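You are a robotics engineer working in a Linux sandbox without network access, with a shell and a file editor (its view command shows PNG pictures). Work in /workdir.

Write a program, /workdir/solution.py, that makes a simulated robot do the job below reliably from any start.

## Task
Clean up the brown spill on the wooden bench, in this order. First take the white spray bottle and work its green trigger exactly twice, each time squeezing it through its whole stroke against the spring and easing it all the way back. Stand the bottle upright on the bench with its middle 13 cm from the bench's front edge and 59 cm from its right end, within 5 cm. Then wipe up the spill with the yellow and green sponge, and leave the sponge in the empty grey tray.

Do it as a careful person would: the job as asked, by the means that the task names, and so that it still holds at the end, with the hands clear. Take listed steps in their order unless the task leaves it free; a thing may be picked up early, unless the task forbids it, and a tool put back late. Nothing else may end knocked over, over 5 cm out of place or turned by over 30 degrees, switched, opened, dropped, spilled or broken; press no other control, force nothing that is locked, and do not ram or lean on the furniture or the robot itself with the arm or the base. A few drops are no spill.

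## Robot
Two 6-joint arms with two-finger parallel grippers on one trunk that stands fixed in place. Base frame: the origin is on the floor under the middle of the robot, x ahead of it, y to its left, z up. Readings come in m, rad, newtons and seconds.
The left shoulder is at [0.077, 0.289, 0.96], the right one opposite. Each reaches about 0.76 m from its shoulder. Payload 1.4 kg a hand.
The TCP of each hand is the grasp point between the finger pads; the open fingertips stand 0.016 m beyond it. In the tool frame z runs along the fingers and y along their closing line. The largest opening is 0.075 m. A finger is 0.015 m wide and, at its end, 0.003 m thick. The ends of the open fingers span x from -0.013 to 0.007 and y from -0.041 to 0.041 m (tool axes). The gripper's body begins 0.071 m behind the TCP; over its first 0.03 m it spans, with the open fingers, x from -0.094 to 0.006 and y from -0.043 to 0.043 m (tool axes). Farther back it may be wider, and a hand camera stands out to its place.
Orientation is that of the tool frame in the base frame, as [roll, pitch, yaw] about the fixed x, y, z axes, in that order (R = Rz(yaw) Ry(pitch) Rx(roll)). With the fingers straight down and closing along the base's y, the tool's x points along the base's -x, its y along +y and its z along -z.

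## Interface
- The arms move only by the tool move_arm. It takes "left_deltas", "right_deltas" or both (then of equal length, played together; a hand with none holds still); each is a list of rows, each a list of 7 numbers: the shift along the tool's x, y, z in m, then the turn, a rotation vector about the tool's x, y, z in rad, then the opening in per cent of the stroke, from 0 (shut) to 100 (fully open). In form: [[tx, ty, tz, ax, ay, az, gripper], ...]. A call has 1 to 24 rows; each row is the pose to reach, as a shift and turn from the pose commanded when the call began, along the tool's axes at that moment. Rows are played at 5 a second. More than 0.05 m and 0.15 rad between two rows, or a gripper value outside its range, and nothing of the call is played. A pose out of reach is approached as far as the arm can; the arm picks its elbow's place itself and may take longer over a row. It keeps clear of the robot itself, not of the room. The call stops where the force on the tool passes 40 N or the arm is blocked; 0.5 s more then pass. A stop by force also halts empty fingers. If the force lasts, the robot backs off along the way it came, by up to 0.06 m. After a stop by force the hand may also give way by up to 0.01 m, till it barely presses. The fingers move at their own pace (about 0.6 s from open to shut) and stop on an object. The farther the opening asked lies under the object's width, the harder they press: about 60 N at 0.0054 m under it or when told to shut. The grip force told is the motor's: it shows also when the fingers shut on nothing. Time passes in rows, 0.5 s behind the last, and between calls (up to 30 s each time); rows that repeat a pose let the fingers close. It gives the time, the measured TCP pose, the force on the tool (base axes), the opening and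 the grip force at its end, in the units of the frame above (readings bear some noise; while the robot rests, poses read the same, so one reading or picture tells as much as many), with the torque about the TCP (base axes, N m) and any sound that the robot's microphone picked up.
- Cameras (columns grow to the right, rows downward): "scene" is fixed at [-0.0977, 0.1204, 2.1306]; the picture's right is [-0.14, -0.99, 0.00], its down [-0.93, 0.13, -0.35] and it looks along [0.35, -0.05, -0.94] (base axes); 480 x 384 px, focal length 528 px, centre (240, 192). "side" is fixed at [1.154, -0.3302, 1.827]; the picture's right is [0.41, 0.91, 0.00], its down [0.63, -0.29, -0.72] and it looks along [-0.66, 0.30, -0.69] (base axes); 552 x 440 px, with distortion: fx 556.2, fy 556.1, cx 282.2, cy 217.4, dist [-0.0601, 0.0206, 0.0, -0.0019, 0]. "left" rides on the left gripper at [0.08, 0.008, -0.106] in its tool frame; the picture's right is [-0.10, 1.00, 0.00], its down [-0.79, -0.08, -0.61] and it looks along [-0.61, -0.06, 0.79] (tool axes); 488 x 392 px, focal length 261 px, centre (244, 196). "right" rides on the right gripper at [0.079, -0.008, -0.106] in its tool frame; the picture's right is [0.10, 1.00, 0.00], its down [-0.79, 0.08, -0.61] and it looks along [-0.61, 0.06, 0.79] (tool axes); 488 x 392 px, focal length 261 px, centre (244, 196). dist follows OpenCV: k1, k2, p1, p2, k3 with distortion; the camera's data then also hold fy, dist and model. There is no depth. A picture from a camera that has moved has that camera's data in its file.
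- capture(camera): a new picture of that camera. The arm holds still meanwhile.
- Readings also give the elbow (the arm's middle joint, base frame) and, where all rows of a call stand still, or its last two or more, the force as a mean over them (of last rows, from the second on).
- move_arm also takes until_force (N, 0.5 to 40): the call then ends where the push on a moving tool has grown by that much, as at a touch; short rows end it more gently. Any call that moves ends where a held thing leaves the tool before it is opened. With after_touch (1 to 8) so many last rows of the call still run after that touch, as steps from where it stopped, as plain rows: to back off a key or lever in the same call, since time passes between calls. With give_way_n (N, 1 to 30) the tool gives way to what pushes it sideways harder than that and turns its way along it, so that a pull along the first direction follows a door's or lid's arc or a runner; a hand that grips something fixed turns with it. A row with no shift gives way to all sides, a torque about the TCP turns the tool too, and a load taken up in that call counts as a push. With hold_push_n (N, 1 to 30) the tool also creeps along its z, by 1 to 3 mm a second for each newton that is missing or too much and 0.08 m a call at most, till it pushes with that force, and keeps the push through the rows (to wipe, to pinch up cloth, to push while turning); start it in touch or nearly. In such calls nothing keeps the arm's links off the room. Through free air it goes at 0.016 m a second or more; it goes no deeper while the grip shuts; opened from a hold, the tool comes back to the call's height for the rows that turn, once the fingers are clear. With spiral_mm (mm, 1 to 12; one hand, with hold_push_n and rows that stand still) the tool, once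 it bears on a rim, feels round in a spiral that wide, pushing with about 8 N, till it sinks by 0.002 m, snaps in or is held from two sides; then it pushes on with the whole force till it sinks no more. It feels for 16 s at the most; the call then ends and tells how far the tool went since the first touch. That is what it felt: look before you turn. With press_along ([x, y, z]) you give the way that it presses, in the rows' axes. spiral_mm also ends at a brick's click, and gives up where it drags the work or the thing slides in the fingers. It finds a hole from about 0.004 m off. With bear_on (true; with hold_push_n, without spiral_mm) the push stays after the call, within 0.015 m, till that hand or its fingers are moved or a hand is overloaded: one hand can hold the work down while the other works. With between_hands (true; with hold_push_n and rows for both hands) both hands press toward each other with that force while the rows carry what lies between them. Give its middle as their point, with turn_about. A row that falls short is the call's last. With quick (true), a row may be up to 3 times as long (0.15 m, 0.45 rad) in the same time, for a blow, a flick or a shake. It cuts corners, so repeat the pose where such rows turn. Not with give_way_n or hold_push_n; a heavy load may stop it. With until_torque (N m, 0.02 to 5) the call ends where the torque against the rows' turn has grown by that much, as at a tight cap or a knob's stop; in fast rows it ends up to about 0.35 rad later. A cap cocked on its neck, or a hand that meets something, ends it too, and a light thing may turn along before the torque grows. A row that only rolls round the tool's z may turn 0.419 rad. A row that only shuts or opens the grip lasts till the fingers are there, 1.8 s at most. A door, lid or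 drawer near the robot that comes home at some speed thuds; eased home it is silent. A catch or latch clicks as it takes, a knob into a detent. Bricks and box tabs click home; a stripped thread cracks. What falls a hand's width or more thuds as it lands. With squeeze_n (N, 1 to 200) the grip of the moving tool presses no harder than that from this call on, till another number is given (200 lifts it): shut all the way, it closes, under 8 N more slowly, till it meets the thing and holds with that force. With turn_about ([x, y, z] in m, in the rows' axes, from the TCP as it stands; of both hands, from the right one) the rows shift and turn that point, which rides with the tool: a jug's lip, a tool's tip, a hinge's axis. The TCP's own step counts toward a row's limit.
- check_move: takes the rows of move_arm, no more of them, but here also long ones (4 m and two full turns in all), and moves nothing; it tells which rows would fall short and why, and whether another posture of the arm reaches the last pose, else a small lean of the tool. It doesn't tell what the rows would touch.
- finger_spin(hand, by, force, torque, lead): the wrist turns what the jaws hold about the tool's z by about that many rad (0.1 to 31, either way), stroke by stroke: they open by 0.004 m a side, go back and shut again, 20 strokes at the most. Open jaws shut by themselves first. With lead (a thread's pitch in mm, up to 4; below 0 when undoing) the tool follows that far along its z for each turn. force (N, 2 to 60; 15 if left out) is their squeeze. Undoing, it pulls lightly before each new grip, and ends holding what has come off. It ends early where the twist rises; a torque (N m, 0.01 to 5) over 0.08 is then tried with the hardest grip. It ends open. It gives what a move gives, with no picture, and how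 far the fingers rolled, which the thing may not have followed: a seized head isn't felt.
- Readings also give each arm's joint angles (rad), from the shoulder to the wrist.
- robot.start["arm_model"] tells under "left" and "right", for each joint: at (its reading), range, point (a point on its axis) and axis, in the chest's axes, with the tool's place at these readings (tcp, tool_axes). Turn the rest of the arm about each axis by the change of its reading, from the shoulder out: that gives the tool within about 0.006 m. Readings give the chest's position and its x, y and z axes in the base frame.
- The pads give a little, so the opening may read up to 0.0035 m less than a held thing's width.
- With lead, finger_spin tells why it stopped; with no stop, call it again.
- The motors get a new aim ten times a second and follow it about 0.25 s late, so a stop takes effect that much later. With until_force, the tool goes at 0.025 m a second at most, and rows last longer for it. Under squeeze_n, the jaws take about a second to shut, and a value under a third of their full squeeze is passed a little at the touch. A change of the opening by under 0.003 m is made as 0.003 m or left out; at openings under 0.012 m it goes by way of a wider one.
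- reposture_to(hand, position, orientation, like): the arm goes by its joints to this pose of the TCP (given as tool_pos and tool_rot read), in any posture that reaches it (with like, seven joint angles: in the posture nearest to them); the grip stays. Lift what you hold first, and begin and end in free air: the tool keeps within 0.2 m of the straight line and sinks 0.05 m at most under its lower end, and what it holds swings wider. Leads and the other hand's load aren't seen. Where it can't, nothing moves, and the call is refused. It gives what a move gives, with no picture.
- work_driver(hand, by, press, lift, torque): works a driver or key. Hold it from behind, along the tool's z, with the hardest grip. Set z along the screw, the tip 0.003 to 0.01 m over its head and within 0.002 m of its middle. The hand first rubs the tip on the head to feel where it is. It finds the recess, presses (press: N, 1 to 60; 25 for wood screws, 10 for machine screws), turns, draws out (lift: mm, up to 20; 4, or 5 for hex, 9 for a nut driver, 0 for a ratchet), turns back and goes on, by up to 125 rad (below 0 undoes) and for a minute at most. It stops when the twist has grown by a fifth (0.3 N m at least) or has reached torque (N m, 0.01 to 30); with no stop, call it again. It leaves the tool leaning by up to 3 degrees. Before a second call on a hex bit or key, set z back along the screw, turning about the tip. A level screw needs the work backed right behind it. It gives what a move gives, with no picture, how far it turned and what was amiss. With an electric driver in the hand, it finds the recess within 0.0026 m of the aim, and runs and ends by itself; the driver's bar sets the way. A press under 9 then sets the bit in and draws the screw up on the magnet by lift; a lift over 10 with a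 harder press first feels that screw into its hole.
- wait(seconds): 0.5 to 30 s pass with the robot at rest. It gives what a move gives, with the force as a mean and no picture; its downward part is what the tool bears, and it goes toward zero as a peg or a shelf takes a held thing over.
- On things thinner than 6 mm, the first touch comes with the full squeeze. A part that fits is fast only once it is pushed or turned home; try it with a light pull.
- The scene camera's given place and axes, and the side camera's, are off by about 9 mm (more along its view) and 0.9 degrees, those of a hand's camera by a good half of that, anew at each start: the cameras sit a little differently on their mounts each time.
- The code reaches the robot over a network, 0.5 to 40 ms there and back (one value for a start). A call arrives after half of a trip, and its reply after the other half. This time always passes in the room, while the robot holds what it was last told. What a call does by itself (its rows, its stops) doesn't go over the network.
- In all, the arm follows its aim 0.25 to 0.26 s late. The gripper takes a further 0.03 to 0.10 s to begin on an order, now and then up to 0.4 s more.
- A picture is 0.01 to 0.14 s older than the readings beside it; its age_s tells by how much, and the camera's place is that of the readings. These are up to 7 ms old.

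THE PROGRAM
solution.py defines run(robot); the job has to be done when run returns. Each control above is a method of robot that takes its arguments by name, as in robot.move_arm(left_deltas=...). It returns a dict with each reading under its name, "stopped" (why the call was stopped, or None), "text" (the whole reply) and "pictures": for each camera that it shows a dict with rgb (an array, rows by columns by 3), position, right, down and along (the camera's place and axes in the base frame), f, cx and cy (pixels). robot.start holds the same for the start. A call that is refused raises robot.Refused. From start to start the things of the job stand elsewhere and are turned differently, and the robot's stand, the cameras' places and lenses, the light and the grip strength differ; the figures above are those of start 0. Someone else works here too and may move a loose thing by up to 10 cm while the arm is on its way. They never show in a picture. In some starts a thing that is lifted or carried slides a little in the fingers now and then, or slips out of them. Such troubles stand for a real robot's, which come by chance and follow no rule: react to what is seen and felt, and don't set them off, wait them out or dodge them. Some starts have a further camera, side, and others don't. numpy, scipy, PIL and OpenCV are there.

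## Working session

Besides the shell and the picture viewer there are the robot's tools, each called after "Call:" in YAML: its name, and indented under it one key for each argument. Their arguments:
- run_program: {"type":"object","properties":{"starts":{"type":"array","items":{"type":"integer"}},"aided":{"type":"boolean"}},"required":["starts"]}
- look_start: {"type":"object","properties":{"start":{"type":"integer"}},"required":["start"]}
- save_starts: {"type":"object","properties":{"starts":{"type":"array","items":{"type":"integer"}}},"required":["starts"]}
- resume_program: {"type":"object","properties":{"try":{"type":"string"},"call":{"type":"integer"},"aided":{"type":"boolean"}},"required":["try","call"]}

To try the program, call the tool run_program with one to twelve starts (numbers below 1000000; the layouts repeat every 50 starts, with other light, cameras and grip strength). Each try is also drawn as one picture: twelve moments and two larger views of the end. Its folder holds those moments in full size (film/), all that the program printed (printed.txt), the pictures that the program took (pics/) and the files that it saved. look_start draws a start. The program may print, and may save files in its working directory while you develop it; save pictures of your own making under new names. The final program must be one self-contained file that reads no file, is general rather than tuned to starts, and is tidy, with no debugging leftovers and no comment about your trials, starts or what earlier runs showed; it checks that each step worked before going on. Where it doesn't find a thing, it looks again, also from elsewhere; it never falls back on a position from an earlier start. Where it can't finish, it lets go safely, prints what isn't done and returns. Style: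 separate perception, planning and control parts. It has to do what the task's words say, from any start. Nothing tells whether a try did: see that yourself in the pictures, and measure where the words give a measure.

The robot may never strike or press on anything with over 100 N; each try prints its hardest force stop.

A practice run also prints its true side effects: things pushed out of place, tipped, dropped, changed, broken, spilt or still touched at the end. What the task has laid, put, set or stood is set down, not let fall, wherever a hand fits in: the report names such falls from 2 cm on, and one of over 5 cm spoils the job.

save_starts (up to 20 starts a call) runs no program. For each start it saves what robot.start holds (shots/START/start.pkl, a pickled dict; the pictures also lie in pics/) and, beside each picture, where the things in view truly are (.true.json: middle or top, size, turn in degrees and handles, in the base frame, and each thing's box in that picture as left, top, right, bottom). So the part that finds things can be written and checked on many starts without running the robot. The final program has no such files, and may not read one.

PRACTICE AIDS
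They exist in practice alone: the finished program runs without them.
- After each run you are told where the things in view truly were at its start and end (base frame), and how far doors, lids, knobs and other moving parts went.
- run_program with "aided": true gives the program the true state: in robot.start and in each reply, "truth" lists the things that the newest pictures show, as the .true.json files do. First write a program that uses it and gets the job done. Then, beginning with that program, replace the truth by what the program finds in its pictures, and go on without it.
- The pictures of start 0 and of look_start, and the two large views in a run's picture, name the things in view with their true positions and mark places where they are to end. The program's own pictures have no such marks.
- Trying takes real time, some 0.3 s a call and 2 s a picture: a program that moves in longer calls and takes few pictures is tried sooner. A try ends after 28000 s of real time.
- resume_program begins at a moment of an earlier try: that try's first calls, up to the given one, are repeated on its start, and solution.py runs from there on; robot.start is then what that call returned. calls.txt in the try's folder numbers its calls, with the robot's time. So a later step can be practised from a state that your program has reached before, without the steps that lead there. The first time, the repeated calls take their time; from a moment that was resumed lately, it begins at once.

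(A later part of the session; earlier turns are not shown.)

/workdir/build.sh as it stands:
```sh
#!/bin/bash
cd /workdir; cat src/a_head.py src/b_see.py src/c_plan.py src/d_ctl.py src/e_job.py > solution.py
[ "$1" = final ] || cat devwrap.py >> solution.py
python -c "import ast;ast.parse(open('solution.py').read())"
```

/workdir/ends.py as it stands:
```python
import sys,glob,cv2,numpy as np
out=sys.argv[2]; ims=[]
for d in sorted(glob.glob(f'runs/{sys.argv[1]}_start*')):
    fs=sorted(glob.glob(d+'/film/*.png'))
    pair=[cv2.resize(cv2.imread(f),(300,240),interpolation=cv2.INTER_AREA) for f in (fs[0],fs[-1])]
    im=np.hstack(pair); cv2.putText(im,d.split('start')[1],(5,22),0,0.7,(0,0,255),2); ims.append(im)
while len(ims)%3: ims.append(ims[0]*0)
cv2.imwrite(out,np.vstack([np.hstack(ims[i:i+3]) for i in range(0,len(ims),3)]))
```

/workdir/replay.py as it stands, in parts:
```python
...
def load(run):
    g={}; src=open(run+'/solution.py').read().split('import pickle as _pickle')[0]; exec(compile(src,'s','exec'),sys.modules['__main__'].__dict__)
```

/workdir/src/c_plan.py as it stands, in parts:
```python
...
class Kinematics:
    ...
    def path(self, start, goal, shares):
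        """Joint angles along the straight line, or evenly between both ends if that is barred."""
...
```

```bash
cd /workdir; cat > t80.py <<'E'
import pickle,glob,json,sys,numpy as np,os
np.set_printoptions(suppress=True,precision=1,linewidth=200)
rows=[]
for pre in sys.argv[1:]:
  for d in sorted(glob.glob(f'runs/{pre}_start*')):
    if not os.path.exists(d+'/notes.pkl'): continue
    s=int(d.split('start')[1]); be=None
    for f in glob.glob(f'shots/{s%50}/pics/*true.json'):
        for t in json.load(open(f))['things']:
            if t['name']=='bench front strip': be=np.array(t['top'])
    if be is None: continue
    N=pickle.load(open(d+'/notes.pkl','rb'))
    cs=[o for i,n,a,o in N if n=='find_corner' and o is not None]
    rough,corner=cs[-2],cs[-1]
    est=corner+(rough-corner)*(0.75,0.25,0)
    true=be[:2]-(0.13,0.89)
    fb=[o for i,n,a,o in N if n=='find_bottle' and o is not None][-1]
    mid=fb[1]+fb[2]@np.array([0.005,0,0.135])
    goal=est[:2]+(0.13,0.59)
    r=1000*np.concatenate([rough[:2]-true,corner[:2]-true,est[:2]-true,mid[:2]-goal]); rows.append(r)
    print(s,r)
rows=np.array(rows); print('mean',rows.mean(0)); print('sd',rows.std(0))
E
python t80.py 078 079; ls shots | wc -l
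```

```text
3288 [ 4.  -2.   2.  -2.   3.5 -2.  -4.9  1.9]
3289 [ 8.  -2.  10.   0.   8.5 -0.5 -5.7  1.6]
3290 [-2.3 -5.7 -4.3 -7.7 -2.8 -7.2 -8.   1.7]
3291 [ 2.   4.   8.  -2.   3.5 -0.5 -4.9 -6.3]
3292 [ 5.8 -7.3 -2.2 -7.3  3.8 -7.3  3.6  7.9]
3293 [ 0.   4.  10.8  0.5  2.7  1.3 -7.6 -0.6]
3294 [ 4.  -2.  16.  -6.   7.  -5.  -4.5  2.1]
3295 [ -3.6  -2.8  -1.6 -12.8  -3.1 -10.3  -0.3   5.7]
3296 [  0.    2.    8.  -10.    2.   -7.   -2.5   1.4]
3297 [ 2.   4.  10.  -6.   4.  -3.5 -8.2 -6.5]
3298 [ 2.  -6.  -4.  -6.   0.5 -6.  -4.   1.3]
3299 [ -2.  -14.   -8.7  -6.6  -3.7  -8.5  -0.7   5.6]
3292 [ 4.  -6.  -2.  -6.   2.5 -6.   0.5  5.7]
3298 [ 0.3 -6.8 -3.7 -6.8 -0.7 -6.8 -8.8  0.9]
3300 [ 0.  -4.   0.  -6.   0.  -5.5 -3.7 -1.1]
3301 [-4.6 -8.3 -2.6 -6.3 -4.1 -6.8 -5.9  0.9]
3302 [ -2.  -12.  -10.  -12.   -4.  -12.   -4.    3.2]
3303 [ -0.7 -10.5 -10.7  -4.5  -3.2  -6.   -4.4   0.9]
3304 [  0.3 -14.4 -11.7  -8.4  -2.7  -9.9   2.7  10.5]
3305 [  2.  -10.   -6.9 -11.5  -0.2 -11.2   6.8   8.9]
3306 [ 4.   0.   2.  -6.   3.5 -4.5 -0.1  1.3]
3307 [ 4.   4.   8.  -6.   5.  -3.5 -5.6 -3. ]
3342 [ 4.  -6.  -4.  -2.   2.  -3.  -0.6  6. ]
3348 [ 2.  -4.  -4.  -6.   0.5 -5.5 -5.3  2.1]
mean [ 1.4 -4.4 -0.1 -6.1  1.  -5.7 -3.2  2.2]
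sd [3.  5.5 7.5 3.3 3.5 3.3 3.9 4.1]
60
```

```bash
cd /workdir; cp solution.py final_080.py; ./build.sh
```

```text
(no output)
```

Call:
run_program:
  starts: [3317,3318,3320,3321,3322,3323]
  aided: false

```text
start 3317: the program ran to its end; ended at 242 s after 125 calls; force stops 0; side effects: none; picture: runs/081_start3317/film.png
truly, at the start (base frame, m): spray bottle trigger middle [0.471, -0.161, 0.945], turned to -0.0 degrees (shut 0.0, open 20.0); spray bottle middle [0.435, -0.153, 0.855], turned 167.0 degrees; bench front strip top [0.5, 0.05, 0.72], turned -90.0 degrees; sponge middle [0.522, 0.162, 0.736]; fittings tray middle [0.486, 0.298, 0.742], turned 174.0 degrees
truly, at the end (base frame, m): spray bottle trigger middle [0.49, -0.236, 0.945], turned to -0.0 degrees (shut 0.0, open 20.0); spray bottle middle [0.471, -0.267, 0.855], turned -120.0 degrees; bench front strip top [0.5, 0.05, 0.72], turned -90.0 degrees; sponge middle [0.475, 0.301, 0.74]; fittings tray middle [0.474, 0.299, 0.742], turned 174.0 degrees
truly, parts that move: spray bottle trigger turns from 0 (shut) to 20 (open) degrees: -0 at the start, -0 to 20 on the way, -0 at the end; screwdriver reverse button slides from 0 (shut) to 3 (open) mm: -0 at the start, -0 to -0 on the way, -0 at the end; screwdriver forward button slides from 0 (shut) to 3 (open) mm: -0 at the start, -0 to -0 on the way, -0 at the end; screwdriver bit holder turns from 0 (shut) to 360 (open) degrees: 0 at the start, 0 to 0 on the way, 0 at the end
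The job is done.

start 3318: the program ran to its end; ended at 244 s after 125 calls; force stops 0; side effects: none; picture: runs/081_start3318/film.png
truly, at the start (base frame, m): spray bottle trigger middle [0.501, -0.095, 0.945], turned to -0.0 degrees (shut 0.0, open 20.0); spray bottle middle [0.464, -0.097, 0.855], turned -178.0 degrees; bench front strip top [0.55, 0.05, 0.72], turned -90.0 degrees; sponge middle [0.466, 0.101, 0.736]; fittings tray middle [0.552, 0.406, 0.742], turned 124.0 degrees
truly, at the end (base frame, m): spray bottle trigger middle [0.556, -0.24, 0.945], turned to -0.0 degrees (shut 0.0, open 20.0); spray bottle middle [0.532, -0.267, 0.855], turned -131.0 degrees; bench front strip top [0.55, 0.05, 0.72], turned -90.0 degrees; sponge middle [0.557, 0.409, 0.74]; fittings tray middle [0.552, 0.406, 0.742], turned 124.0 degrees
truly, parts that move: spray bottle trigger turns from 0 (shut) to 20 (open) degrees: -0 at the start, -0 to 20 on the way, -0 at the end; screwdriver reverse button slides from 0 (shut) to 3 (open) mm: -0 at the start, -0 to -0 on the way, -0 at the end; screwdriver forward button slides from 0 (shut) to 3 (open) mm: -0 at the start, -0 to -0 on the way, -0 at the end; screwdriver bit holder turns from 0 (shut) to 360 (open) degrees: 0 at the start, 0 to 0 on the way, 0 at the end
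The job is done.

start 3320: the program ran to its end; ended at 286 s after 151 calls; force stops 0; side effects: none; picture: runs/081_start3320/film.png
truly, at the start (base frame, m): spray bottle trigger middle [0.394, -0.078, 0.945], turned to -0.0 degrees (shut 0.0, open 20.0); spray bottle middle [0.426, -0.096, 0.855], turned -30.0 degrees; bench front strip top [0.45, 0.1, 0.72], turned -90.0 degrees; sponge middle [0.482, 0.171, 0.736]; fittings tray middle [0.482, 0.412, 0.742], turned 102.0 degrees
truly, at the end (base frame, m): spray bottle trigger middle [0.453, -0.173, 0.945], turned to -0.0 degrees (shut 0.0, open 20.0); spray bottle middle [0.44, -0.207, 0.855], turned -110.0 degrees; bench front strip top [0.45, 0.1, 0.72], turned -90.0 degrees; sponge middle [0.49, 0.414, 0.74]; fittings tray middle [0.482, 0.412, 0.742], turned 101.0 degrees
truly, parts that move: spray bottle trigger turns from 0 (shut) to 20 (open) degrees: -0 at the start, -0 to 20 on the way, -0 at the end; screwdriver reverse button slides from 0 (shut) to 3 (open) mm: -0 at the start, -0 to -0 on the way, -0 at the end; screwdriver forward button slides from 0 (shut) to 3 (open) mm: -0 at the start, -0 to -0 on the way, -0 at the end; screwdriver bit holder turns from 0 (shut) to 360 (open) degrees: 0 at the start, 0 to 0 on the way, 0 at the end
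The job is done.

start 3321: the program ran to its end; ended at 241 s after 128 calls; force stops 0; side effects: none; picture: runs/081_start3321/film.png
truly, at the start (base frame, m): spray bottle trigger middle [0.535, -0.171, 0.945], turned to -0.0 degrees (shut 0.0, open 20.0); spray bottle middle [0.5, -0.183, 0.855], turned -160.0 degrees; bench front strip top [0.5, 0.0, 0.72], turned -90.0 degrees; sponge middle [0.565, 0.078, 0.736]; fittings tray middle [0.514, 0.271, 0.742], turned -18.0 degrees
truly, at the end (base frame, m): spray bottle trigger middle [0.502, -0.281, 0.945], turned to -0.0 degrees (shut 0.0, open 20.0); spray bottle middle [0.478, -0.309, 0.855], turned -130.0 degrees; bench front strip top [0.5, 0.0, 0.72], turned -90.0 degrees; sponge middle [0.506, 0.279, 0.74]; fittings tray middle [0.503, 0.274, 0.742], turned -17.0 degrees
truly, parts that move: spray bottle trigger turns from 0 (shut) to 20 (open) degrees: -0 at the start, -0 to 20 on the way, -0 at the end; screwdriver reverse button slides from 0 (shut) to 3 (open) mm: -0 at the start, -0 to -0 on the way, -0 at the end; screwdriver forward button slides from 0 (shut) to 3 (open) mm: -0 at the start, -0 to -0 on the way, -0 at the end; screwdriver bit holder turns from 0 (shut) to 360 (open) degrees: 0 at the start, 0 to 0 on the way, 0 at the end
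The job is done.

start 3322: the program ran to its end; ended at 321 s after 168 calls; force stops 0; side effects: none; picture: runs/081_start3322/film.png
truly, at the start (base frame, m): spray bottle trigger middle [0.534, -0.201, 0.945], turned to -0.0 degrees (shut 0.0, open 20.0); spray bottle middle [0.533, -0.165, 0.855], turned 92.0 degrees; bench front strip top [0.5, 0.05, 0.72], turned -90.0 degrees; sponge middle [0.474, 0.161, 0.736]; fittings tray middle [0.487, 0.384, 0.742], turned -59.0 degrees
truly, at the end (base frame, m): spray bottle trigger middle [0.503, -0.228, 0.945], turned to -0.0 degrees (shut 0.0, open 20.0); spray bottle middle [0.484, -0.26, 0.855], turned -121.0 degrees; bench front strip top [0.5, 0.05, 0.72], turned -90.0 degrees; sponge middle [0.489, 0.387, 0.74]; fittings tray middle [0.487, 0.384, 0.742], turned -59.0 degrees
truly, parts that move: spray bottle trigger turns from 0 (shut) to 20 (open) degrees: -0 at the start, -0 to 20 on the way, -0 at the end; screwdriver reverse button slides from 0 (shut) to 3 (open) mm: -0 at the start, -0 to -0 on the way, -0 at the end; screwdriver forward button slides from 0 (shut) to 3 (open) mm: -0 at the start, -0 to -0 on the way, -0 at the end; screwdriver bit holder turns from 0 (shut) to 360 (open) degrees: 0 at the start, 0 to 0 on the way, 0 at the end
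   #STOP 56
Setback: stopped in row 24 (right hand): the held thing left the tool.
The job is done.

start 3323: the program ran to its end; ended at 289 s after 148 calls; force stops 0; side effects: none; picture: runs/081_start3323/film.png
truly, at the start (base frame, m): spray bottle trigger middle [0.41, -0.185, 0.945], turned to -0.0 degrees (shut 0.0, open 20.0); spray bottle middle [0.406, -0.149, 0.855], turned 96.0 degrees; bench front strip top [0.45, 0.05, 0.72], turned -90.0 degrees; sponge middle [0.451, 0.133, 0.736]; fittings tray middle [0.42, 0.297, 0.742], turned -2.0 degrees
truly, at the end (base frame, m): spray bottle trigger middle [0.458, -0.224, 0.945], turned to -0.0 degrees (shut 0.0, open 20.0); spray bottle middle [0.441, -0.257, 0.855], turned -119.0 degrees; bench front strip top [0.45, 0.05, 0.72], turned -90.0 degrees; sponge middle [0.413, 0.3, 0.74]; fittings tray middle [0.411, 0.297, 0.742], turned -3.0 degrees
truly, parts that move: spray bottle trigger turns from 0 (shut) to 20 (open) degrees: -0 at the start, -0 to 20 on the way, -0 at the end; screwdriver reverse button slides from 0 (shut) to 3 (open) mm: -0 at the start, -0 to -0 on the way, -0 at the end; screwdriver forward button slides from 0 (shut) to 3 (open) mm: -0 at the start, -0 to -0 on the way, -0 at the end; screwdriver bit holder turns from 0 (shut) to 360 (open) degrees: 0 at the start, 0 to 0 on the way, 0 at the end
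   #STOP 78
Setback: stopped in row 24 (right hand): the held thing left the tool.
The job is done.
```

```bash
cd /workdir; python t80.py 081; cat > t81.py <<'E'
import pickle,glob,sys,numpy as np
np.set_printoptions(suppress=True,precision=1,linewidth=200)
T={3317:(.471,-.267),3318:(.532,-.267),3320:(.44,-.207),3321:(.478,-.309),3322:(.484,-.26),3323:(.441,-.257)}
for s,t in T.items():
    N=pickle.load(open(f'runs/081_start{s}/notes.pkl','rb'))
    i,n,a,fb=[x for x in N if x[1]=='find_bottle' and x[3] is not None][-1]
    mid=fb[1]+fb[2]@np.array([0.005,0,0.135]); col=fb[1]+fb[2]@np.array([0,0,0.216]); top=fb[1]+fb[2]@np.array([0.005,0,0.216])
    v=a[0]
    print(s,'mid-true',1000*(mid-[*t,.855]),'top-true',1000*(top-[*t,.936]),'lean',np.degrees(fb[2][:2,2]),'cam',1000*(v[1]-col),'ov',round(fb[3],2))
E
python t81.py
```

```text
3317 [ -9.3 -24.1 -25.7 -10.2 -13.4 -13.7  -3.5   0.6]
3318 [  2.  -14.  -10.  -10.   -1.  -11.   -8.4   1.2]
3320 [ -2.4 -16.3 -14.4  -6.3  -5.4  -8.8  -0.3  10.4]
3321 [ -4.  -10.  -10.   -4.   -5.5  -5.5  -6.4   2.1]
3322 [ -2.1 -10.3  -8.1  -6.3  -3.6  -7.3  -3.9   4. ]
3323 [ 4.   4.  10.  -2.   5.5 -0.5 -5.9 -4. ]
mean [ -2.  -11.8  -9.7  -6.5  -3.9  -7.8  -4.7   2.4]
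sd [ 4.3  8.5 10.6  3.   5.7  4.2  2.6  4.3]
3317 mid-true [12.1  4.  -0.5] top-true [12.6  3.  -0.5] lean [ 0.4 -0.7] cam [-179.8  -79.1  131. ] ov 0.9
3318 mid-true [ 8.6  7.2 -3.1] top-true [ 9.6  5.3 -3.1] lean [ 0.7 -1.4] cam [-169.1  -22.9  137.7] ov 0.9
3320 mid-true [4.3 8.7 2.9] top-true [6.4 7.6 2.8] lean [ 1.4 -0.8] cam [-180.4  -79.9  125. ] ov 0.91
3321 mid-true [10.1  5.6 -2.1] top-true [10.5  3.9 -2.1] lean [ 0.3 -1.2] cam [-174.1  -22.4  126.8] ov 0.9
3322 mid-true [ 8.5  6.6 -1.9] top-true [ 9.4  5.4 -1.9] lean [ 0.6 -0.8] cam [-166.9  -74.3  133.4] ov 0.89
3323 mid-true [ 8.6  2.5 -3.5] top-true [11.1  2.1 -3.5] lean [ 1.8 -0.3] cam [-168.6  -72.2  138.9] ov 0.9
```

```bash
cd /workdir; python t80.py $(ls runs | cut -c1-3 | sort -u | awk '$1>=40') 2>&1 > v/t80.txt | tail -3; python - <<'E'
import re,numpy as np
R=[];S=[]
for l in open('/workdir/v/t80.txt'):
    m=re.match(r'(\d+) \[(.*)\]',l)
    if m: R.append([float(x) for x in m.group(2).split()]); S.append(int(m.group(1)))
R=np.array(R); print(len(R))
c=R[:,4:6]; print('corner mean',c.mean(0),'sd',c.std(0))
tot=c+R[:,6:8]-(9,5)
d=np.hypot(*tot.T); o=np.argsort(-np.hypot(*c.T))[:10]
for i in o: print(S[i],R[i],round(d[i]))
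print(np.percentile(d,[50,90,95,99]))
E
```

```text
    rough,corner=cs[-2],cs[-1]
                 ~~^^^^
IndexError: list index out of range
1
corner mean [-4.  -9.9] sd [0. 0.]
205 [ -1.5 -12.9 -11.5  -8.9  -4.   -9.9   3.6   0.9] 17
[16.8629772 16.8629772 16.8629772 16.8629772]
```

```bash
cd /workdir; python - <<'E'
s=open('t80.py').read()
s=s.replace("    rough,corner=cs[-2],cs[-1]","    if len(cs)<2 or not [o for i,n,a,o in N if n=='find_bottle' and o is not None]: continue\n    rough,corner=cs[-2],cs[-1]")
open('t80.py','w').write(s)
E
python t80.py $(ls runs | cut -c1-3 | sort -u | awk '$1>=30') 2>&1 > v/t80.txt | tail -3; python - <<'E'
import re,numpy as np
R=[];S=[]
for l in open('/workdir/v/t80.txt'):
    m=re.match(r'(\d+) \[(.*)\]',l)
    if m: R.append([float(x) for x in m.group(2).split()]); S.append(int(m.group(1)))
R=np.array(R); print(len(R),len(set(S)))
c=R[:,4:6]; print('corner mean',c.mean(0),'sd',c.std(0))
tot=c+R[:,6:8]-(9,5)
d=np.hypot(*tot.T); o=np.argsort(-np.hypot(*c.T))[:12]
for i in o: print(S[i],R[i],round(d[i]))
print(np.percentile(d,[50,90,95,99]))
E
```

```text
154 143
corner mean [-0.30974026 -6.80909091] sd [5.39500454 4.80446713]
2265 [  7.5  10.2   1.5  28.2   6.   23.7 -13.4   3.1] 27
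268 [ -3.  -28.9  -2.5 -18.   -2.9 -20.7  -8.9  -2.8] 35
2267 [-10.  -18.  -22.  -14.  -13.  -15.   -4.2  -0.5] 33
217 [-14.6 -19.7 -22.6  -7.7 -16.6 -10.7   7.1   1. ] 24
3317 [ -9.3 -24.1 -25.7 -10.2 -13.4 -13.7  -3.5   0.6] 32
218 [ -2.  -30.   -5.8 -15.3  -2.9 -18.9  -9.7  -4.9] 36
225 [ -3.8 -32.9 -35.8  -8.9 -11.8 -14.9   2.8  -3.4] 29
17 [ -8.  -18.  -22.  -12.  -11.5 -13.5  -3.2  -1.4] 31
17 [ -8.  -18.  -22.  -12.  -11.5 -13.5  -0.1   1. ] 27
106 [  3.8 -15.3   9.8 -17.3   5.3 -16.8  -0.3   9.8] 13
218 [ -1.  -29.   -7.  -13.   -2.5 -17.   -8.7  -4.5] 33
117 [ -6.6 -20.1 -22.6 -10.1 -10.6 -12.6  -5.2   0.1] 30
[16.87793756 23.94481809 30.30999035 35.61998933]
```

```bash
cd /workdir; ./build.sh final; cmp solution.py final_080.py && echo same; python lint.py; grep -n -i "open(\|pickle\|truth\|import " solution.py; grep -n "#" solution.py | grep -v "====" | cut -c1-140
```

```text
same
unused def run 1883
unused arg far_to_near _eye
10:import collections
11:import contextlib
12:import itertools
13:from dataclasses import dataclass
14:from functools import cached_property
16:import cv2
17:import numpy as np
18:from scipy.spatial.transform import Rotation
825:        """Fit the joints' offsets to all turns that have been seen between reading and truth."""
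1381:    def ease_open(self):
1670:        hand.ease_open()
1678:        hand.ease_open()
25:EMPTY = 0.004       # fingers that shut further than this hold nothing
43:# Geometry
132:# Perception
135:# ---- Pictures ----
137:WOOD_WARMTH = 0.32      # log(red / blue) in neutral light
299:# ---- Shapes: convex parts that are coloured, or plain and only hide what is behind them ----
388:# ---- Fitting a shape to a colour mask ----
455:    overlap: float      # of shape and mask, 0 to 1
456:    evidence: float     # area that agrees less area that does not, in square metres
665:# ---- The hand cameras, calibrated against their own fingers and the room's edges ----
784:# Planning
787:JOINT_STIFFNESS = np.array([80.0, 80.0, 80.0, 10.0, 10.0, 10.0])    # N m per rad
1000:    tool: Pose          # in the bottle's frame
1001:    opening: float      # on the way in
1002:    width: float        # once shut
1003:    risk: float = 0.0   # of lifting the bottle so
1119:TAKING_ROLLS = rad([0, 6, -6, 12, -12, 18, -18])    # a hand that leans aside reaches farther
1121:SPONGE_WELL_HELD = 0.034    # its least width under that squeeze
1228:# Control
1345:            # A stop makes the measured pose the commanded one, for the resting hand too.
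1411:# The job
1435:# ---- The survey ----
1474:# ---- The bottle ----
1478:BEYOND_SPRING = 17.0    # a grip force that only the trigger's stop can bear
1512:        self.grip = None            # while the right hand is at the bottle
1513:        self.grip_height = None     # over the bench, while it holds the bottle
1514:        self.pinching = False       # while the left hand is at the bottle
1516:        self.failures = collections.Counter()       # of each grip, since one last took hold
1685:# ---- The sponge ----
1694:        self.found = collections.defaultdict(list)      # the places of each thing so far
1695:        self.engaged = False        # while the hand is low at the sponge
1696:        self.bench_error = 0.0      # how much higher than it is the hand sees the bench
```

Call:
run_program:
  starts: [3324,3325,3326,3327,3328,3329,3330,3331,3332,3333,3334,3335]
  aided: false

```text
start 3324: the program ran to its end; ended at 350 s after 192 calls; force stops 0; side effects: none; picture: runs/082_start3324/film.png
truly, at the start (base frame, m): spray bottle trigger middle [0.485, -0.094, 0.945], turned to -0.0 degrees (shut 0.0, open 20.0); spray bottle middle [0.521, -0.091, 0.855], turned 4.0 degrees; bench front strip top [0.55, 0.1, 0.72], turned -90.0 degrees; sponge middle [0.595, 0.202, 0.736]; fittings tray middle [0.54, 0.403, 0.742], turned 139.0 degrees
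truly, at the end (base frame, m): spray bottle trigger middle [0.571, -0.175, 0.945], turned to -0.0 degrees (shut 0.0, open 20.0); spray bottle middle [0.548, -0.203, 0.855], turned -129.0 degrees; bench front strip top [0.55, 0.1, 0.72], turned -90.0 degrees; sponge middle [0.538, 0.407, 0.74]; fittings tray middle [0.538, 0.404, 0.742], turned 139.0 degrees
truly, parts that move: spray bottle trigger turns from 0 (shut) to 20 (open) degrees: -0 at the start, -0 to 20 on the way, -0 at the end; screwdriver reverse button slides from 0 (shut) to 3 (open) mm: -0 at the start, -0 to -0 on the way, -0 at the end; screwdriver forward button slides from 0 (shut) to 3 (open) mm: -0 at the start, -0 to -0 on the way, -0 at the end; screwdriver bit holder turns from 0 (shut) to 360 (open) degrees: 0 at the start, 0 to 0 on the way, 0 at the end
Setback: stopped in row 6 (right hand): the held thing left the tool.
The job is done.

start 3325: the program ran to its end; ended at 314 s after 166 calls; force stops 0; side effects: none; picture: runs/082_start3325/film.png
truly, at the start (base frame, m): spray bottle trigger middle [0.571, -0.155, 0.945], turned to -0.0 degrees (shut 0.0, open 20.0); spray bottle middle [0.58, -0.191, 0.855], turned -75.0 degrees; bench front strip top [0.55, 0.0, 0.72], turned -90.0 degrees; sponge middle [0.551, 0.094, 0.736]; fittings tray middle [0.574, 0.363, 0.742], turned -88.0 degrees
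truly, at the end (base frame, m): spray bottle trigger middle [0.558, -0.294, 0.945], turned to -0.0 degrees (shut 0.0, open 20.0); spray bottle middle [0.53, -0.317, 0.855], turned -140.0 degrees; bench front strip top [0.55, 0.0, 0.72], turned -90.0 degrees; sponge middle [0.579, 0.365, 0.74]; fittings tray middle [0.574, 0.363, 0.742], turned -88.0 degrees
truly, parts that move: spray bottle trigger turns from 0 (shut) to 20 (open) degrees: -0 at the start, -0 to 20 on the way, -0 at the end; screwdriver reverse button slides from 0 (shut) to 3 (open) mm: -0 at the start, -0 to -0 on the way, -0 at the end; screwdriver forward button slides from 0 (shut) to 3 (open) mm: -0 at the start, -0 to -0 on the way, -0 at the end; screwdriver bit holder turns from 0 (shut) to 360 (open) degrees: 0 at the start, 0 to 0 on the way, 0 at the end
Setback: stopped in row 7 (right hand): the held thing left the tool.
The job is done.

start 3326: the program ran to its end; ended at 287 s after 150 calls; force stops 0; side effects: none; picture: runs/082_start3326/film.png
truly, at the start (base frame, m): spray bottle trigger middle [0.449, -0.174, 0.945], turned to -0.0 degrees (shut 0.0, open 20.0); spray bottle middle [0.431, -0.142, 0.855], turned 120.0 degrees; bench front strip top [0.5, 0.05, 0.72], turned -90.0 degrees; sponge middle [0.505, 0.147, 0.736]; fittings tray middle [0.44, 0.387, 0.742], turned 35.0 degrees
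truly, at the end (base frame, m): spray bottle trigger middle [0.508, -0.233, 0.945], turned to -0.0 degrees (shut 0.0, open 20.0); spray bottle middle [0.49, -0.265, 0.855], turned -121.0 degrees; bench front strip top [0.5, 0.05, 0.72], turned -90.0 degrees; sponge middle [0.44, 0.386, 0.74]; fittings tray middle [0.44, 0.387, 0.742], turned 35.0 degrees
truly, parts that move: spray bottle trigger turns from 0 (shut) to 20 (open) degrees: -0 at the start, -0 to 20 on the way, -0 at the end; screwdriver reverse button slides from 0 (shut) to 3 (open) mm: -0 at the start, -0 to -0 on the way, -0 at the end; screwdriver forward button slides from 0 (shut) to 3 (open) mm: -0 at the start, -0 to -0 on the way, -0 at the end; screwdriver bit holder turns from 0 (shut) to 360 (open) degrees: 0 at the start, 0 to 0 on the way, 0 at the end
The job is done.

start 3327: the program ran to its end; ended at 245 s after 129 calls; force stops 0; side effects: none; picture: runs/082_start3327/film.png
truly, at the start (base frame, m): spray bottle trigger middle [0.525, -0.134, 0.945], turned to -0.0 degrees (shut 0.0, open 20.0); spray bottle middle [0.494, -0.114, 0.855], turned 147.0 degrees; bench front strip top [0.5, 0.05, 0.72], turned -90.0 degrees; sponge middle [0.543, 0.146, 0.736]; fittings tray middle [0.468, 0.328, 0.742], turned -165.0 degrees
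truly, at the end (base frame, m): spray bottle trigger middle [0.504, -0.233, 0.945], turned to -0.0 degrees (shut 0.0, open 20.0); spray bottle middle [0.48, -0.261, 0.855], turned -130.0 degrees; bench front strip top [0.5, 0.05, 0.72], turned -90.0 degrees; sponge middle [0.458, 0.326, 0.74]; fittings tray middle [0.457, 0.325, 0.742], turned -164.0 degrees
truly, parts that move: spray bottle trigger turns from 0 (shut) to 20 (open) degrees: -0 at the start, -0 to 20 on the way, -0 at the end; screwdriver reverse button slides from 0 (shut) to 3 (open) mm: -0 at the start, -0 to -0 on the way, -0 at the end; screwdriver forward button slides from 0 (shut) to 3 (open) mm: -0 at the start, -0 to -0 on the way, -0 at the end; screwdriver bit holder turns from 0 (shut) to 360 (open) degrees: 0 at the start, 0 to 0 on the way, 0 at the end
The job is done.

start 3328: the program ran to its end; ended at 273 s after 140 calls; force stops 0; side effects: none; picture: runs/082_start3328/film.png
truly, at the start (base frame, m): spray bottle trigger middle [0.426, -0.051, 0.945], turned to -0.0 degrees (shut 0.0, open 20.0); spray bottle middle [0.451, -0.077, 0.855], turned -47.0 degrees; bench front strip top [0.5, 0.1, 0.72], turned -90.0 degrees; sponge middle [0.43, 0.193, 0.736]; fittings tray middle [0.553, 0.449, 0.742], turned -130.0 degrees
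truly, at the end (base frame, m): spray bottle trigger middle [0.504, -0.173, 0.945], turned to -0.0 degrees (shut 0.0, open 20.0); spray bottle middle [0.485, -0.205, 0.855], turned -120.0 degrees; bench front strip top [0.5, 0.1, 0.72], turned -90.0 degrees; sponge middle [0.555, 0.448, 0.74]; fittings tray middle [0.553, 0.449, 0.742], turned -130.0 degrees
truly, parts that move: spray bottle trigger turns from 0 (shut) to 20 (open) degrees: -0 at the start, -0 to 20 on the way, -0 at the end; screwdriver reverse button slides from 0 (shut) to 3 (open) mm: -0 at the start, -0 to -0 on the way, -0 at the end; screwdriver forward button slides from 0 (shut) to 3 (open) mm: -0 at the start, -0 to -0 on the way, -0 at the end; screwdriver bit holder turns from 0 (shut) to 360 (open) degrees: 0 at the start, 0 to 0 on the way, 0 at the end
The job is done.

start 3329: the program ran to its end; ended at 329 s after 171 calls; force stops 0; side effects: none; picture: runs/082_start3329/film.png
truly, at the start (base frame, m): spray bottle trigger middle [0.581, -0.05, 0.945], turned to -0.0 degrees (shut 0.0, open 20.0); spray bottle middle [0.617, -0.058, 0.855], turned -12.0 degrees; bench front strip top [0.55, 0.1, 0.72], turned -90.0 degrees; sponge middle [0.482, 0.192, 0.736]; fittings tray middle [0.521, 0.382, 0.742], turned 142.0 degrees
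truly, at the end (base frame, m): spray bottle trigger middle [0.565, -0.175, 0.945], turned to -0.0 degrees (shut 0.0, open 20.0); spray bottle middle [0.542, -0.203, 0.855], turned -130.0 degrees; bench front strip top [0.55, 0.1, 0.72], turned -90.0 degrees; sponge middle [0.517, 0.389, 0.74]; fittings tray middle [0.516, 0.383, 0.742], turned 142.0 degrees
truly, parts that move: spray bottle trigger turns from 0 (shut) to 20 (open) degrees: -0 at the start, -0 to 20 on the way, -0 at the end; screwdriver reverse button slides from 0 (shut) to 3 (open) mm: -0 at the start, -0 to -0 on the way, -0 at the end; screwdriver forward button slides from 0 (shut) to 3 (open) mm: -0 at the start, -0 to -0 on the way, -0 at the end; screwdriver bit holder turns from 0 (shut) to 360 (open) degrees: 0 at the start, 0 to 0 on the way, 0 at the end
The job is done.

start 3330: the program ran to its end; ended at 285 s after 147 calls; force stops 0; side effects: none; picture: runs/082_start3330/film.png
truly, at the start (base frame, m): spray bottle trigger middle [0.517, -0.167, 0.945], turned to -0.0 degrees (shut 0.0, open 20.0); spray bottle middle [0.513, -0.131, 0.855], turned 96.0 degrees; bench front strip top [0.5, 0.05, 0.72], turned -90.0 degrees; sponge middle [0.415, 0.147, 0.736]; fittings tray middle [0.443, 0.378, 0.742], turned 54.0 degrees
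truly, at the end (base frame, m): spray bottle trigger middle [0.511, -0.232, 0.945], turned to -0.0 degrees (shut 0.0, open 20.0); spray bottle middle [0.488, -0.26, 0.855], turned -130.0 degrees; bench front strip top [0.5, 0.05, 0.72], turned -90.0 degrees; sponge middle [0.443, 0.378, 0.74]; fittings tray middle [0.443, 0.378, 0.742], turned 54.0 degrees
truly, parts that move: spray bottle trigger turns from 0 (shut) to 20 (open) degrees: -0 at the start, -0 to 20 on the way, -0 at the end; screwdriver reverse button slides from 0 (shut) to 3 (open) mm: -0 at the start, -0 to -0 on the way, -0 at the end; screwdriver forward button slides from 0 (shut) to 3 (open) mm: -0 at the start, -0 to -0 on the way, -0 at the end; screwdriver bit holder turns from 0 (shut) to 360 (open) degrees: 0 at the start, 0 to 0 on the way, 0 at the end
The job is done.

start 3331: the program ran to its end; ended at 329 s after 170 calls; force stops 0; side effects: none; picture: runs/082_start3331/film.png
truly, at the start (base frame, m): spray bottle trigger middle [0.461, -0.121, 0.945], turned to -0.0 degrees (shut 0.0, open 20.0); spray bottle middle [0.487, -0.096, 0.855], turned 44.0 degrees; bench front strip top [0.5, 0.1, 0.72], turned -90.0 degrees; sponge middle [0.419, 0.3, 0.736]; fittings tray middle [0.573, 0.37, 0.742], turned 145.0 degrees
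truly, at the end (base frame, m): spray bottle trigger middle [0.509, -0.171, 0.945], turned to -0.0 degrees (shut 0.0, open 20.0); spray bottle middle [0.491, -0.202, 0.855], turned -120.0 degrees; bench front strip top [0.5, 0.1, 0.72], turned -90.0 degrees; sponge middle [0.574, 0.374, 0.74]; fittings tray middle [0.573, 0.37, 0.742], turned 145.0 degrees
truly, parts that move: spray bottle trigger turns from 0 (shut) to 20 (open) degrees: -0 at the start, -0 to 20 on the way, -0 at the end; screwdriver reverse button slides from 0 (shut) to 3 (open) mm: -0 at the start, -0 to -0 on the way, -0 at the end; screwdriver forward button slides from 0 (shut) to 3 (open) mm: -0 at the start, -0 to -0 on the way, -0 at the end; screwdriver bit holder turns from 0 (shut) to 360 (open) degrees: 0 at the start, 0 to 0 on the way, 0 at the end
The job is done.

start 3332: the program ran to its end; ended at 331 s after 172 calls; force stops 0; side effects: none; picture: runs/082_start3332/film.png
truly, at the start (base frame, m): spray bottle trigger middle [0.456, -0.186, 0.945], turned to -0.0 degrees (shut 0.0, open 20.0); spray bottle middle [0.492, -0.184, 0.855], turned 3.0 degrees; bench front strip top [0.45, 0.0, 0.72], turned -90.0 degrees; sponge middle [0.512, 0.09, 0.736]; fittings tray middle [0.419, 0.304, 0.742], turned 158.0 degrees
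truly, at the end (base frame, m): spray bottle trigger middle [0.459, -0.287, 0.945], turned to -0.0 degrees (shut 0.0, open 20.0); spray bottle middle [0.435, -0.315, 0.855], turned -131.0 degrees; bench front strip top [0.45, 0.0, 0.72], turned -90.0 degrees; sponge middle [0.422, 0.31, 0.74]; fittings tray middle [0.419, 0.304, 0.742], turned 158.0 degrees
truly, parts that move: spray bottle trigger turns from 0 (shut) to 20 (open) degrees: -0 at the start, -0 to 20 on the way, -0 at the end; screwdriver reverse button slides from 0 (shut) to 3 (open) mm: -0 at the start, -0 to -0 on the way, -0 at the end; screwdriver forward button slides from 0 (shut) to 3 (open) mm: -0 at the start, -0 to -0 on the way, -0 at the end; screwdriver bit holder turns from 0 (shut) to 360 (open) degrees: 0 at the start, 0 to 0 on the way, 0 at the end
The job is done.

start 3333: the program ran to its end; ended at 321 s after 166 calls; force stops 0; side effects: none; picture: runs/082_start3333/film.png
truly, at the start (base frame, m): spray bottle trigger middle [0.482, -0.214, 0.945], turned to -0.0 degrees (shut 0.0, open 20.0); spray bottle middle [0.517, -0.202, 0.855], turned 20.0 degrees; bench front strip top [0.45, 0.0, 0.72], turned -90.0 degrees; sponge middle [0.489, 0.067, 0.736]; fittings tray middle [0.44, 0.261, 0.742], turned 71.0 degrees
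truly, at the end (base frame, m): spray bottle trigger middle [0.462, -0.285, 0.945], turned to -0.0 degrees (shut 0.0, open 20.0); spray bottle middle [0.438, -0.313, 0.855], turned -130.0 degrees; bench front strip top [0.45, 0.0, 0.72], turned -90.0 degrees; sponge middle [0.443, 0.262, 0.74]; fittings tray middle [0.44, 0.261, 0.742], turned 71.0 degrees
truly, parts that move: spray bottle trigger turns from 0 (shut) to 20 (open) degrees: -0 at the start, -0 to 20 on the way, -0 at the end; screwdriver reverse button slides from 0 (shut) to 3 (open) mm: -0 at the start, -0 to -0 on the way, -0 at the end; screwdriver forward button slides from 0 (shut) to 3 (open) mm: -0 at the start, -0 to -0 on the way, -0 at the end; screwdriver bit holder turns from 0 (shut) to 360 (open) degrees: 0 at the start, 0 to 0 on the way, 0 at the end
The job is done.

start 3334: the program ran to its end; ended at 268 s after 143 calls; force stops 0; side effects: none; picture: runs/082_start3334/film.png
truly, at the start (base frame, m): spray bottle trigger middle [0.529, -0.148, 0.945], turned to -0.0 degrees (shut 0.0, open 20.0); spray bottle middle [0.558, -0.171, 0.855], turned -38.0 degrees; bench front strip top [0.5, 0.05, 0.72], turned -90.0 degrees; sponge middle [0.459, 0.137, 0.736]; fittings tray middle [0.454, 0.331, 0.742], turned -73.0 degrees
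truly, at the end (base frame, m): spray bottle trigger middle [0.513, -0.227, 0.945], turned to -0.0 degrees (shut 0.0, open 20.0); spray bottle middle [0.489, -0.255, 0.855], turned -130.0 degrees; bench front strip top [0.5, 0.05, 0.72], turned -90.0 degrees; sponge middle [0.458, 0.334, 0.74]; fittings tray middle [0.454, 0.331, 0.742], turned -73.0 degrees
truly, parts that move: spray bottle trigger turns from 0 (shut) to 20 (open) degrees: -0 at the start, -0 to 20 on the way, -0 at the end; screwdriver reverse button slides from 0 (shut) to 3 (open) mm: -0 at the start, -0 to -0 on the way, -0 at the end; screwdriver forward button slides from 0 (shut) to 3 (open) mm: -0 at the start, -0 to -0 on the way, -0 at the end; screwdriver bit holder turns from 0 (shut) to 360 (open) degrees: 0 at the start, 0 to 0 on the way, 0 at the end
The job is done.

start 3335: the program ran to its end; ended at 281 s after 146 calls; force stops 0; side effects: none; picture: runs/082_start3335/film.png
truly, at the start (base frame, m): spray bottle trigger middle [0.431, -0.124, 0.945], turned to -0.0 degrees (shut 0.0, open 20.0); spray bottle middle [0.463, -0.143, 0.855], turned -31.0 degrees; bench front strip top [0.5, 0.05, 0.72], turned -90.0 degrees; sponge middle [0.427, 0.169, 0.736]; fittings tray middle [0.57, 0.413, 0.742], turned 15.0 degrees
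truly, at the end (base frame, m): spray bottle trigger middle [0.506, -0.226, 0.945], turned to -0.0 degrees (shut 0.0, open 20.0); spray bottle middle [0.487, -0.258, 0.855], turned -121.0 degrees; bench front strip top [0.5, 0.05, 0.72], turned -90.0 degrees; sponge middle [0.561, 0.412, 0.74]; fittings tray middle [0.559, 0.411, 0.742], turned 15.0 degrees
truly, parts that move: spray bottle trigger turns from 0 (shut) to 20 (open) degrees: -0 at the start, -0 to 20 on the way, -0 at the end; screwdriver reverse button slides from 0 (shut) to 3 (open) mm: -0 at the start, -0 to -0 on the way, -0 at the end; screwdriver forward button slides from 0 (shut) to 3 (open) mm: -0 at the start, -0 to -0 on the way, -0 at the end; screwdriver bit holder turns from 0 (shut) to 360 (open) degrees: 0 at the start, 0 to 0 on the way, 0 at the end
The job is done.
```

```bash
cd /workdir; python ends.py 082 v/ends082.png
python - <<'E'
import numpy as np
D={3324:((.548,-.203),(.55,.1)),3325:((.53,-.317),(.55,0)),3326:((.49,-.265),(.5,.05)),3327:((.48,-.261),(.5,.05)),3328:((.485,-.205),(.5,.1)),3329:((.542,-.203),(.55,.1)),3330:((.488,-.26),(.5,.05)),3331:((.491,-.202),(.5,.1)),3332:((.435,-.315),(.45,0)),3333:((.438,-.313),(.45,0)),3334:((.489,-.255),(.5,.05)),3335:((.487,-.258),(.5,.05))}
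print({k:round(100*float(np.hypot(b[0]-e[0],b[1]-e[1]+.3)),1) for k,(b,e) in D.items()})
import pickle,glob
for d in sorted(glob.glob('runs/079_start*')+glob.glob('runs/081_start*')):
    L=pickle.load(open(d+'/log.pkl','rb'))
    print(d[-4:],'clicks',sum('click' in str(r.get('heard')) for n,k,r in L),'squeezes',sum(k.get('squeeze_n')==30 for n,k,r in L),end=' | ')
E
echo; cmp solution.py runs/082_start3335/solution.py && echo identical
```

```text
{3324: 0.4, 3325: 2.6, 3326: 1.8, 3327: 2.3, 3328: 1.6, 3329: 0.9, 3330: 1.6, 3331: 0.9, 3332: 2.1, 3333: 1.8, 3334: 1.2, 3335: 1.5}
3292 clicks 2 squeezes 2 | 3298 clicks 2 squeezes 2 | 3300 clicks 2 squeezes 2 | 3301 clicks 2 squeezes 2 | 3302 clicks 2 squeezes 2 | 3303 clicks 2 squeezes 2 | 3304 clicks 2 squeezes 2 | 3305 clicks 2 squeezes 2 | 3306 clicks 2 squeezes 2 | 3307 clicks 2 squeezes 2 | 3342 clicks 2 squeezes 2 | 3348 clicks 2 squeezes 2 | 3317 clicks 2 squeezes 2 | 3318 clicks 2 squeezes 2 | 3320 clicks 2 squeezes 2 | 3321 clicks 2 squeezes 2 | 3322 clicks 2 squeezes 2 | 3323 clicks 2 squeezes 2 | 
identical
```

View /workdir/v/ends082.png

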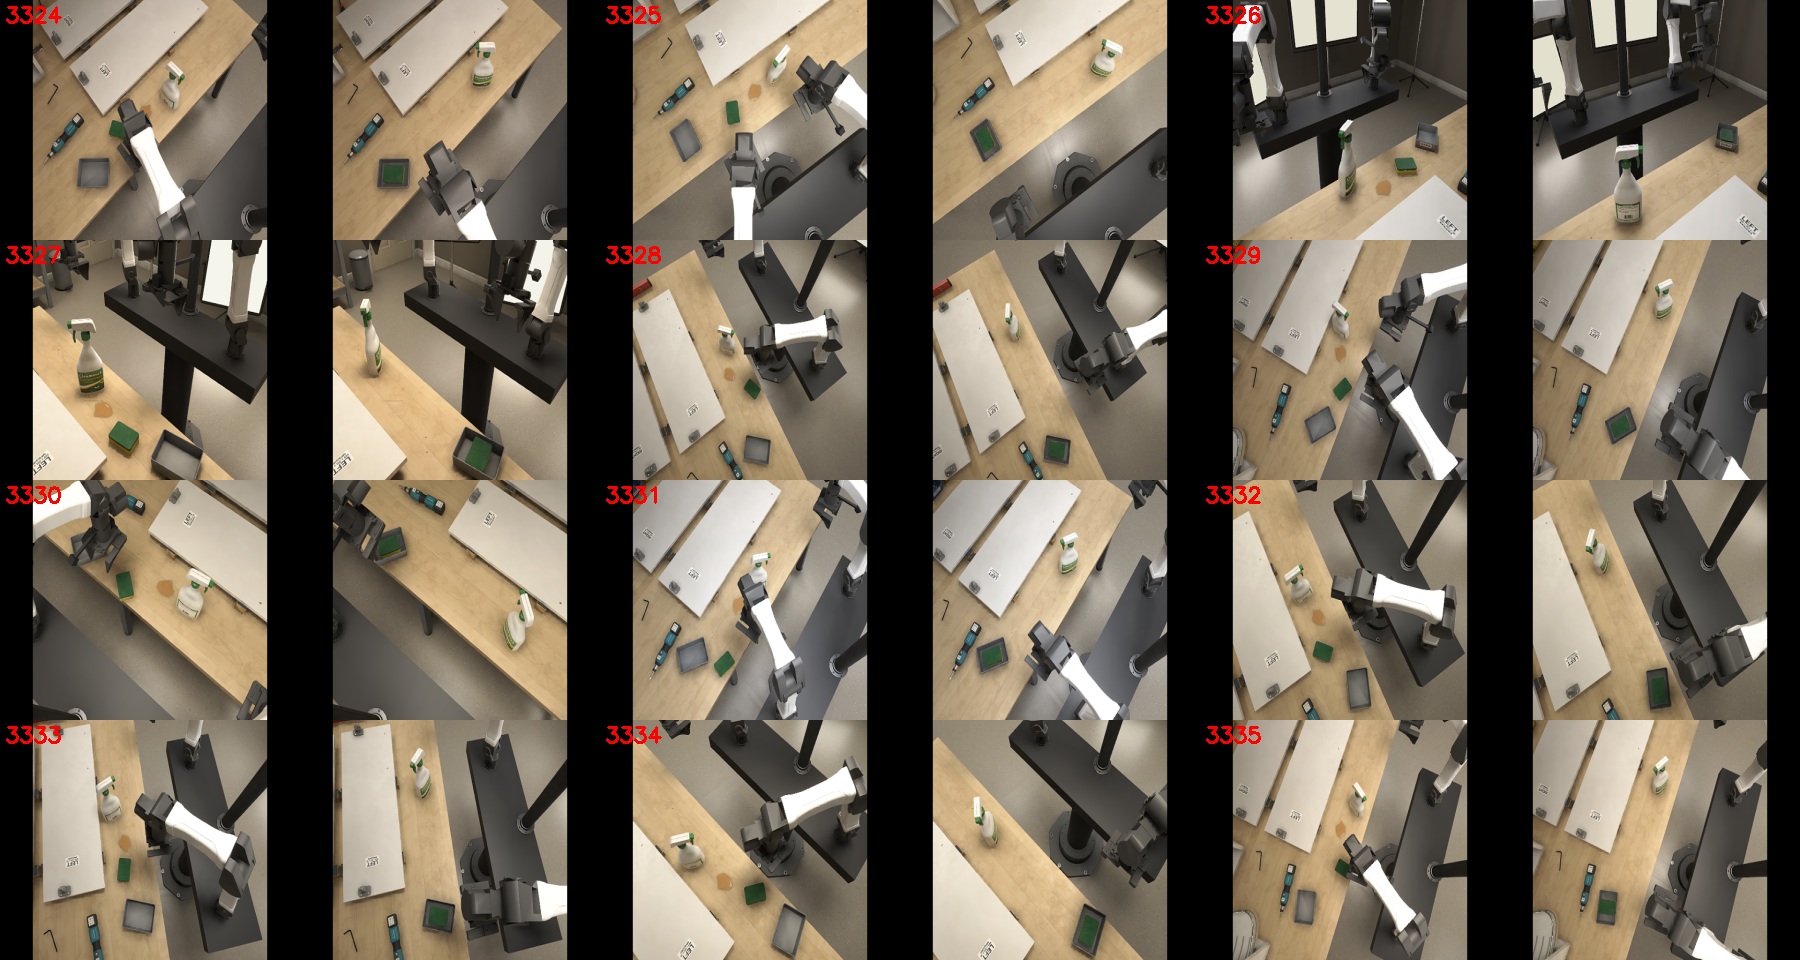

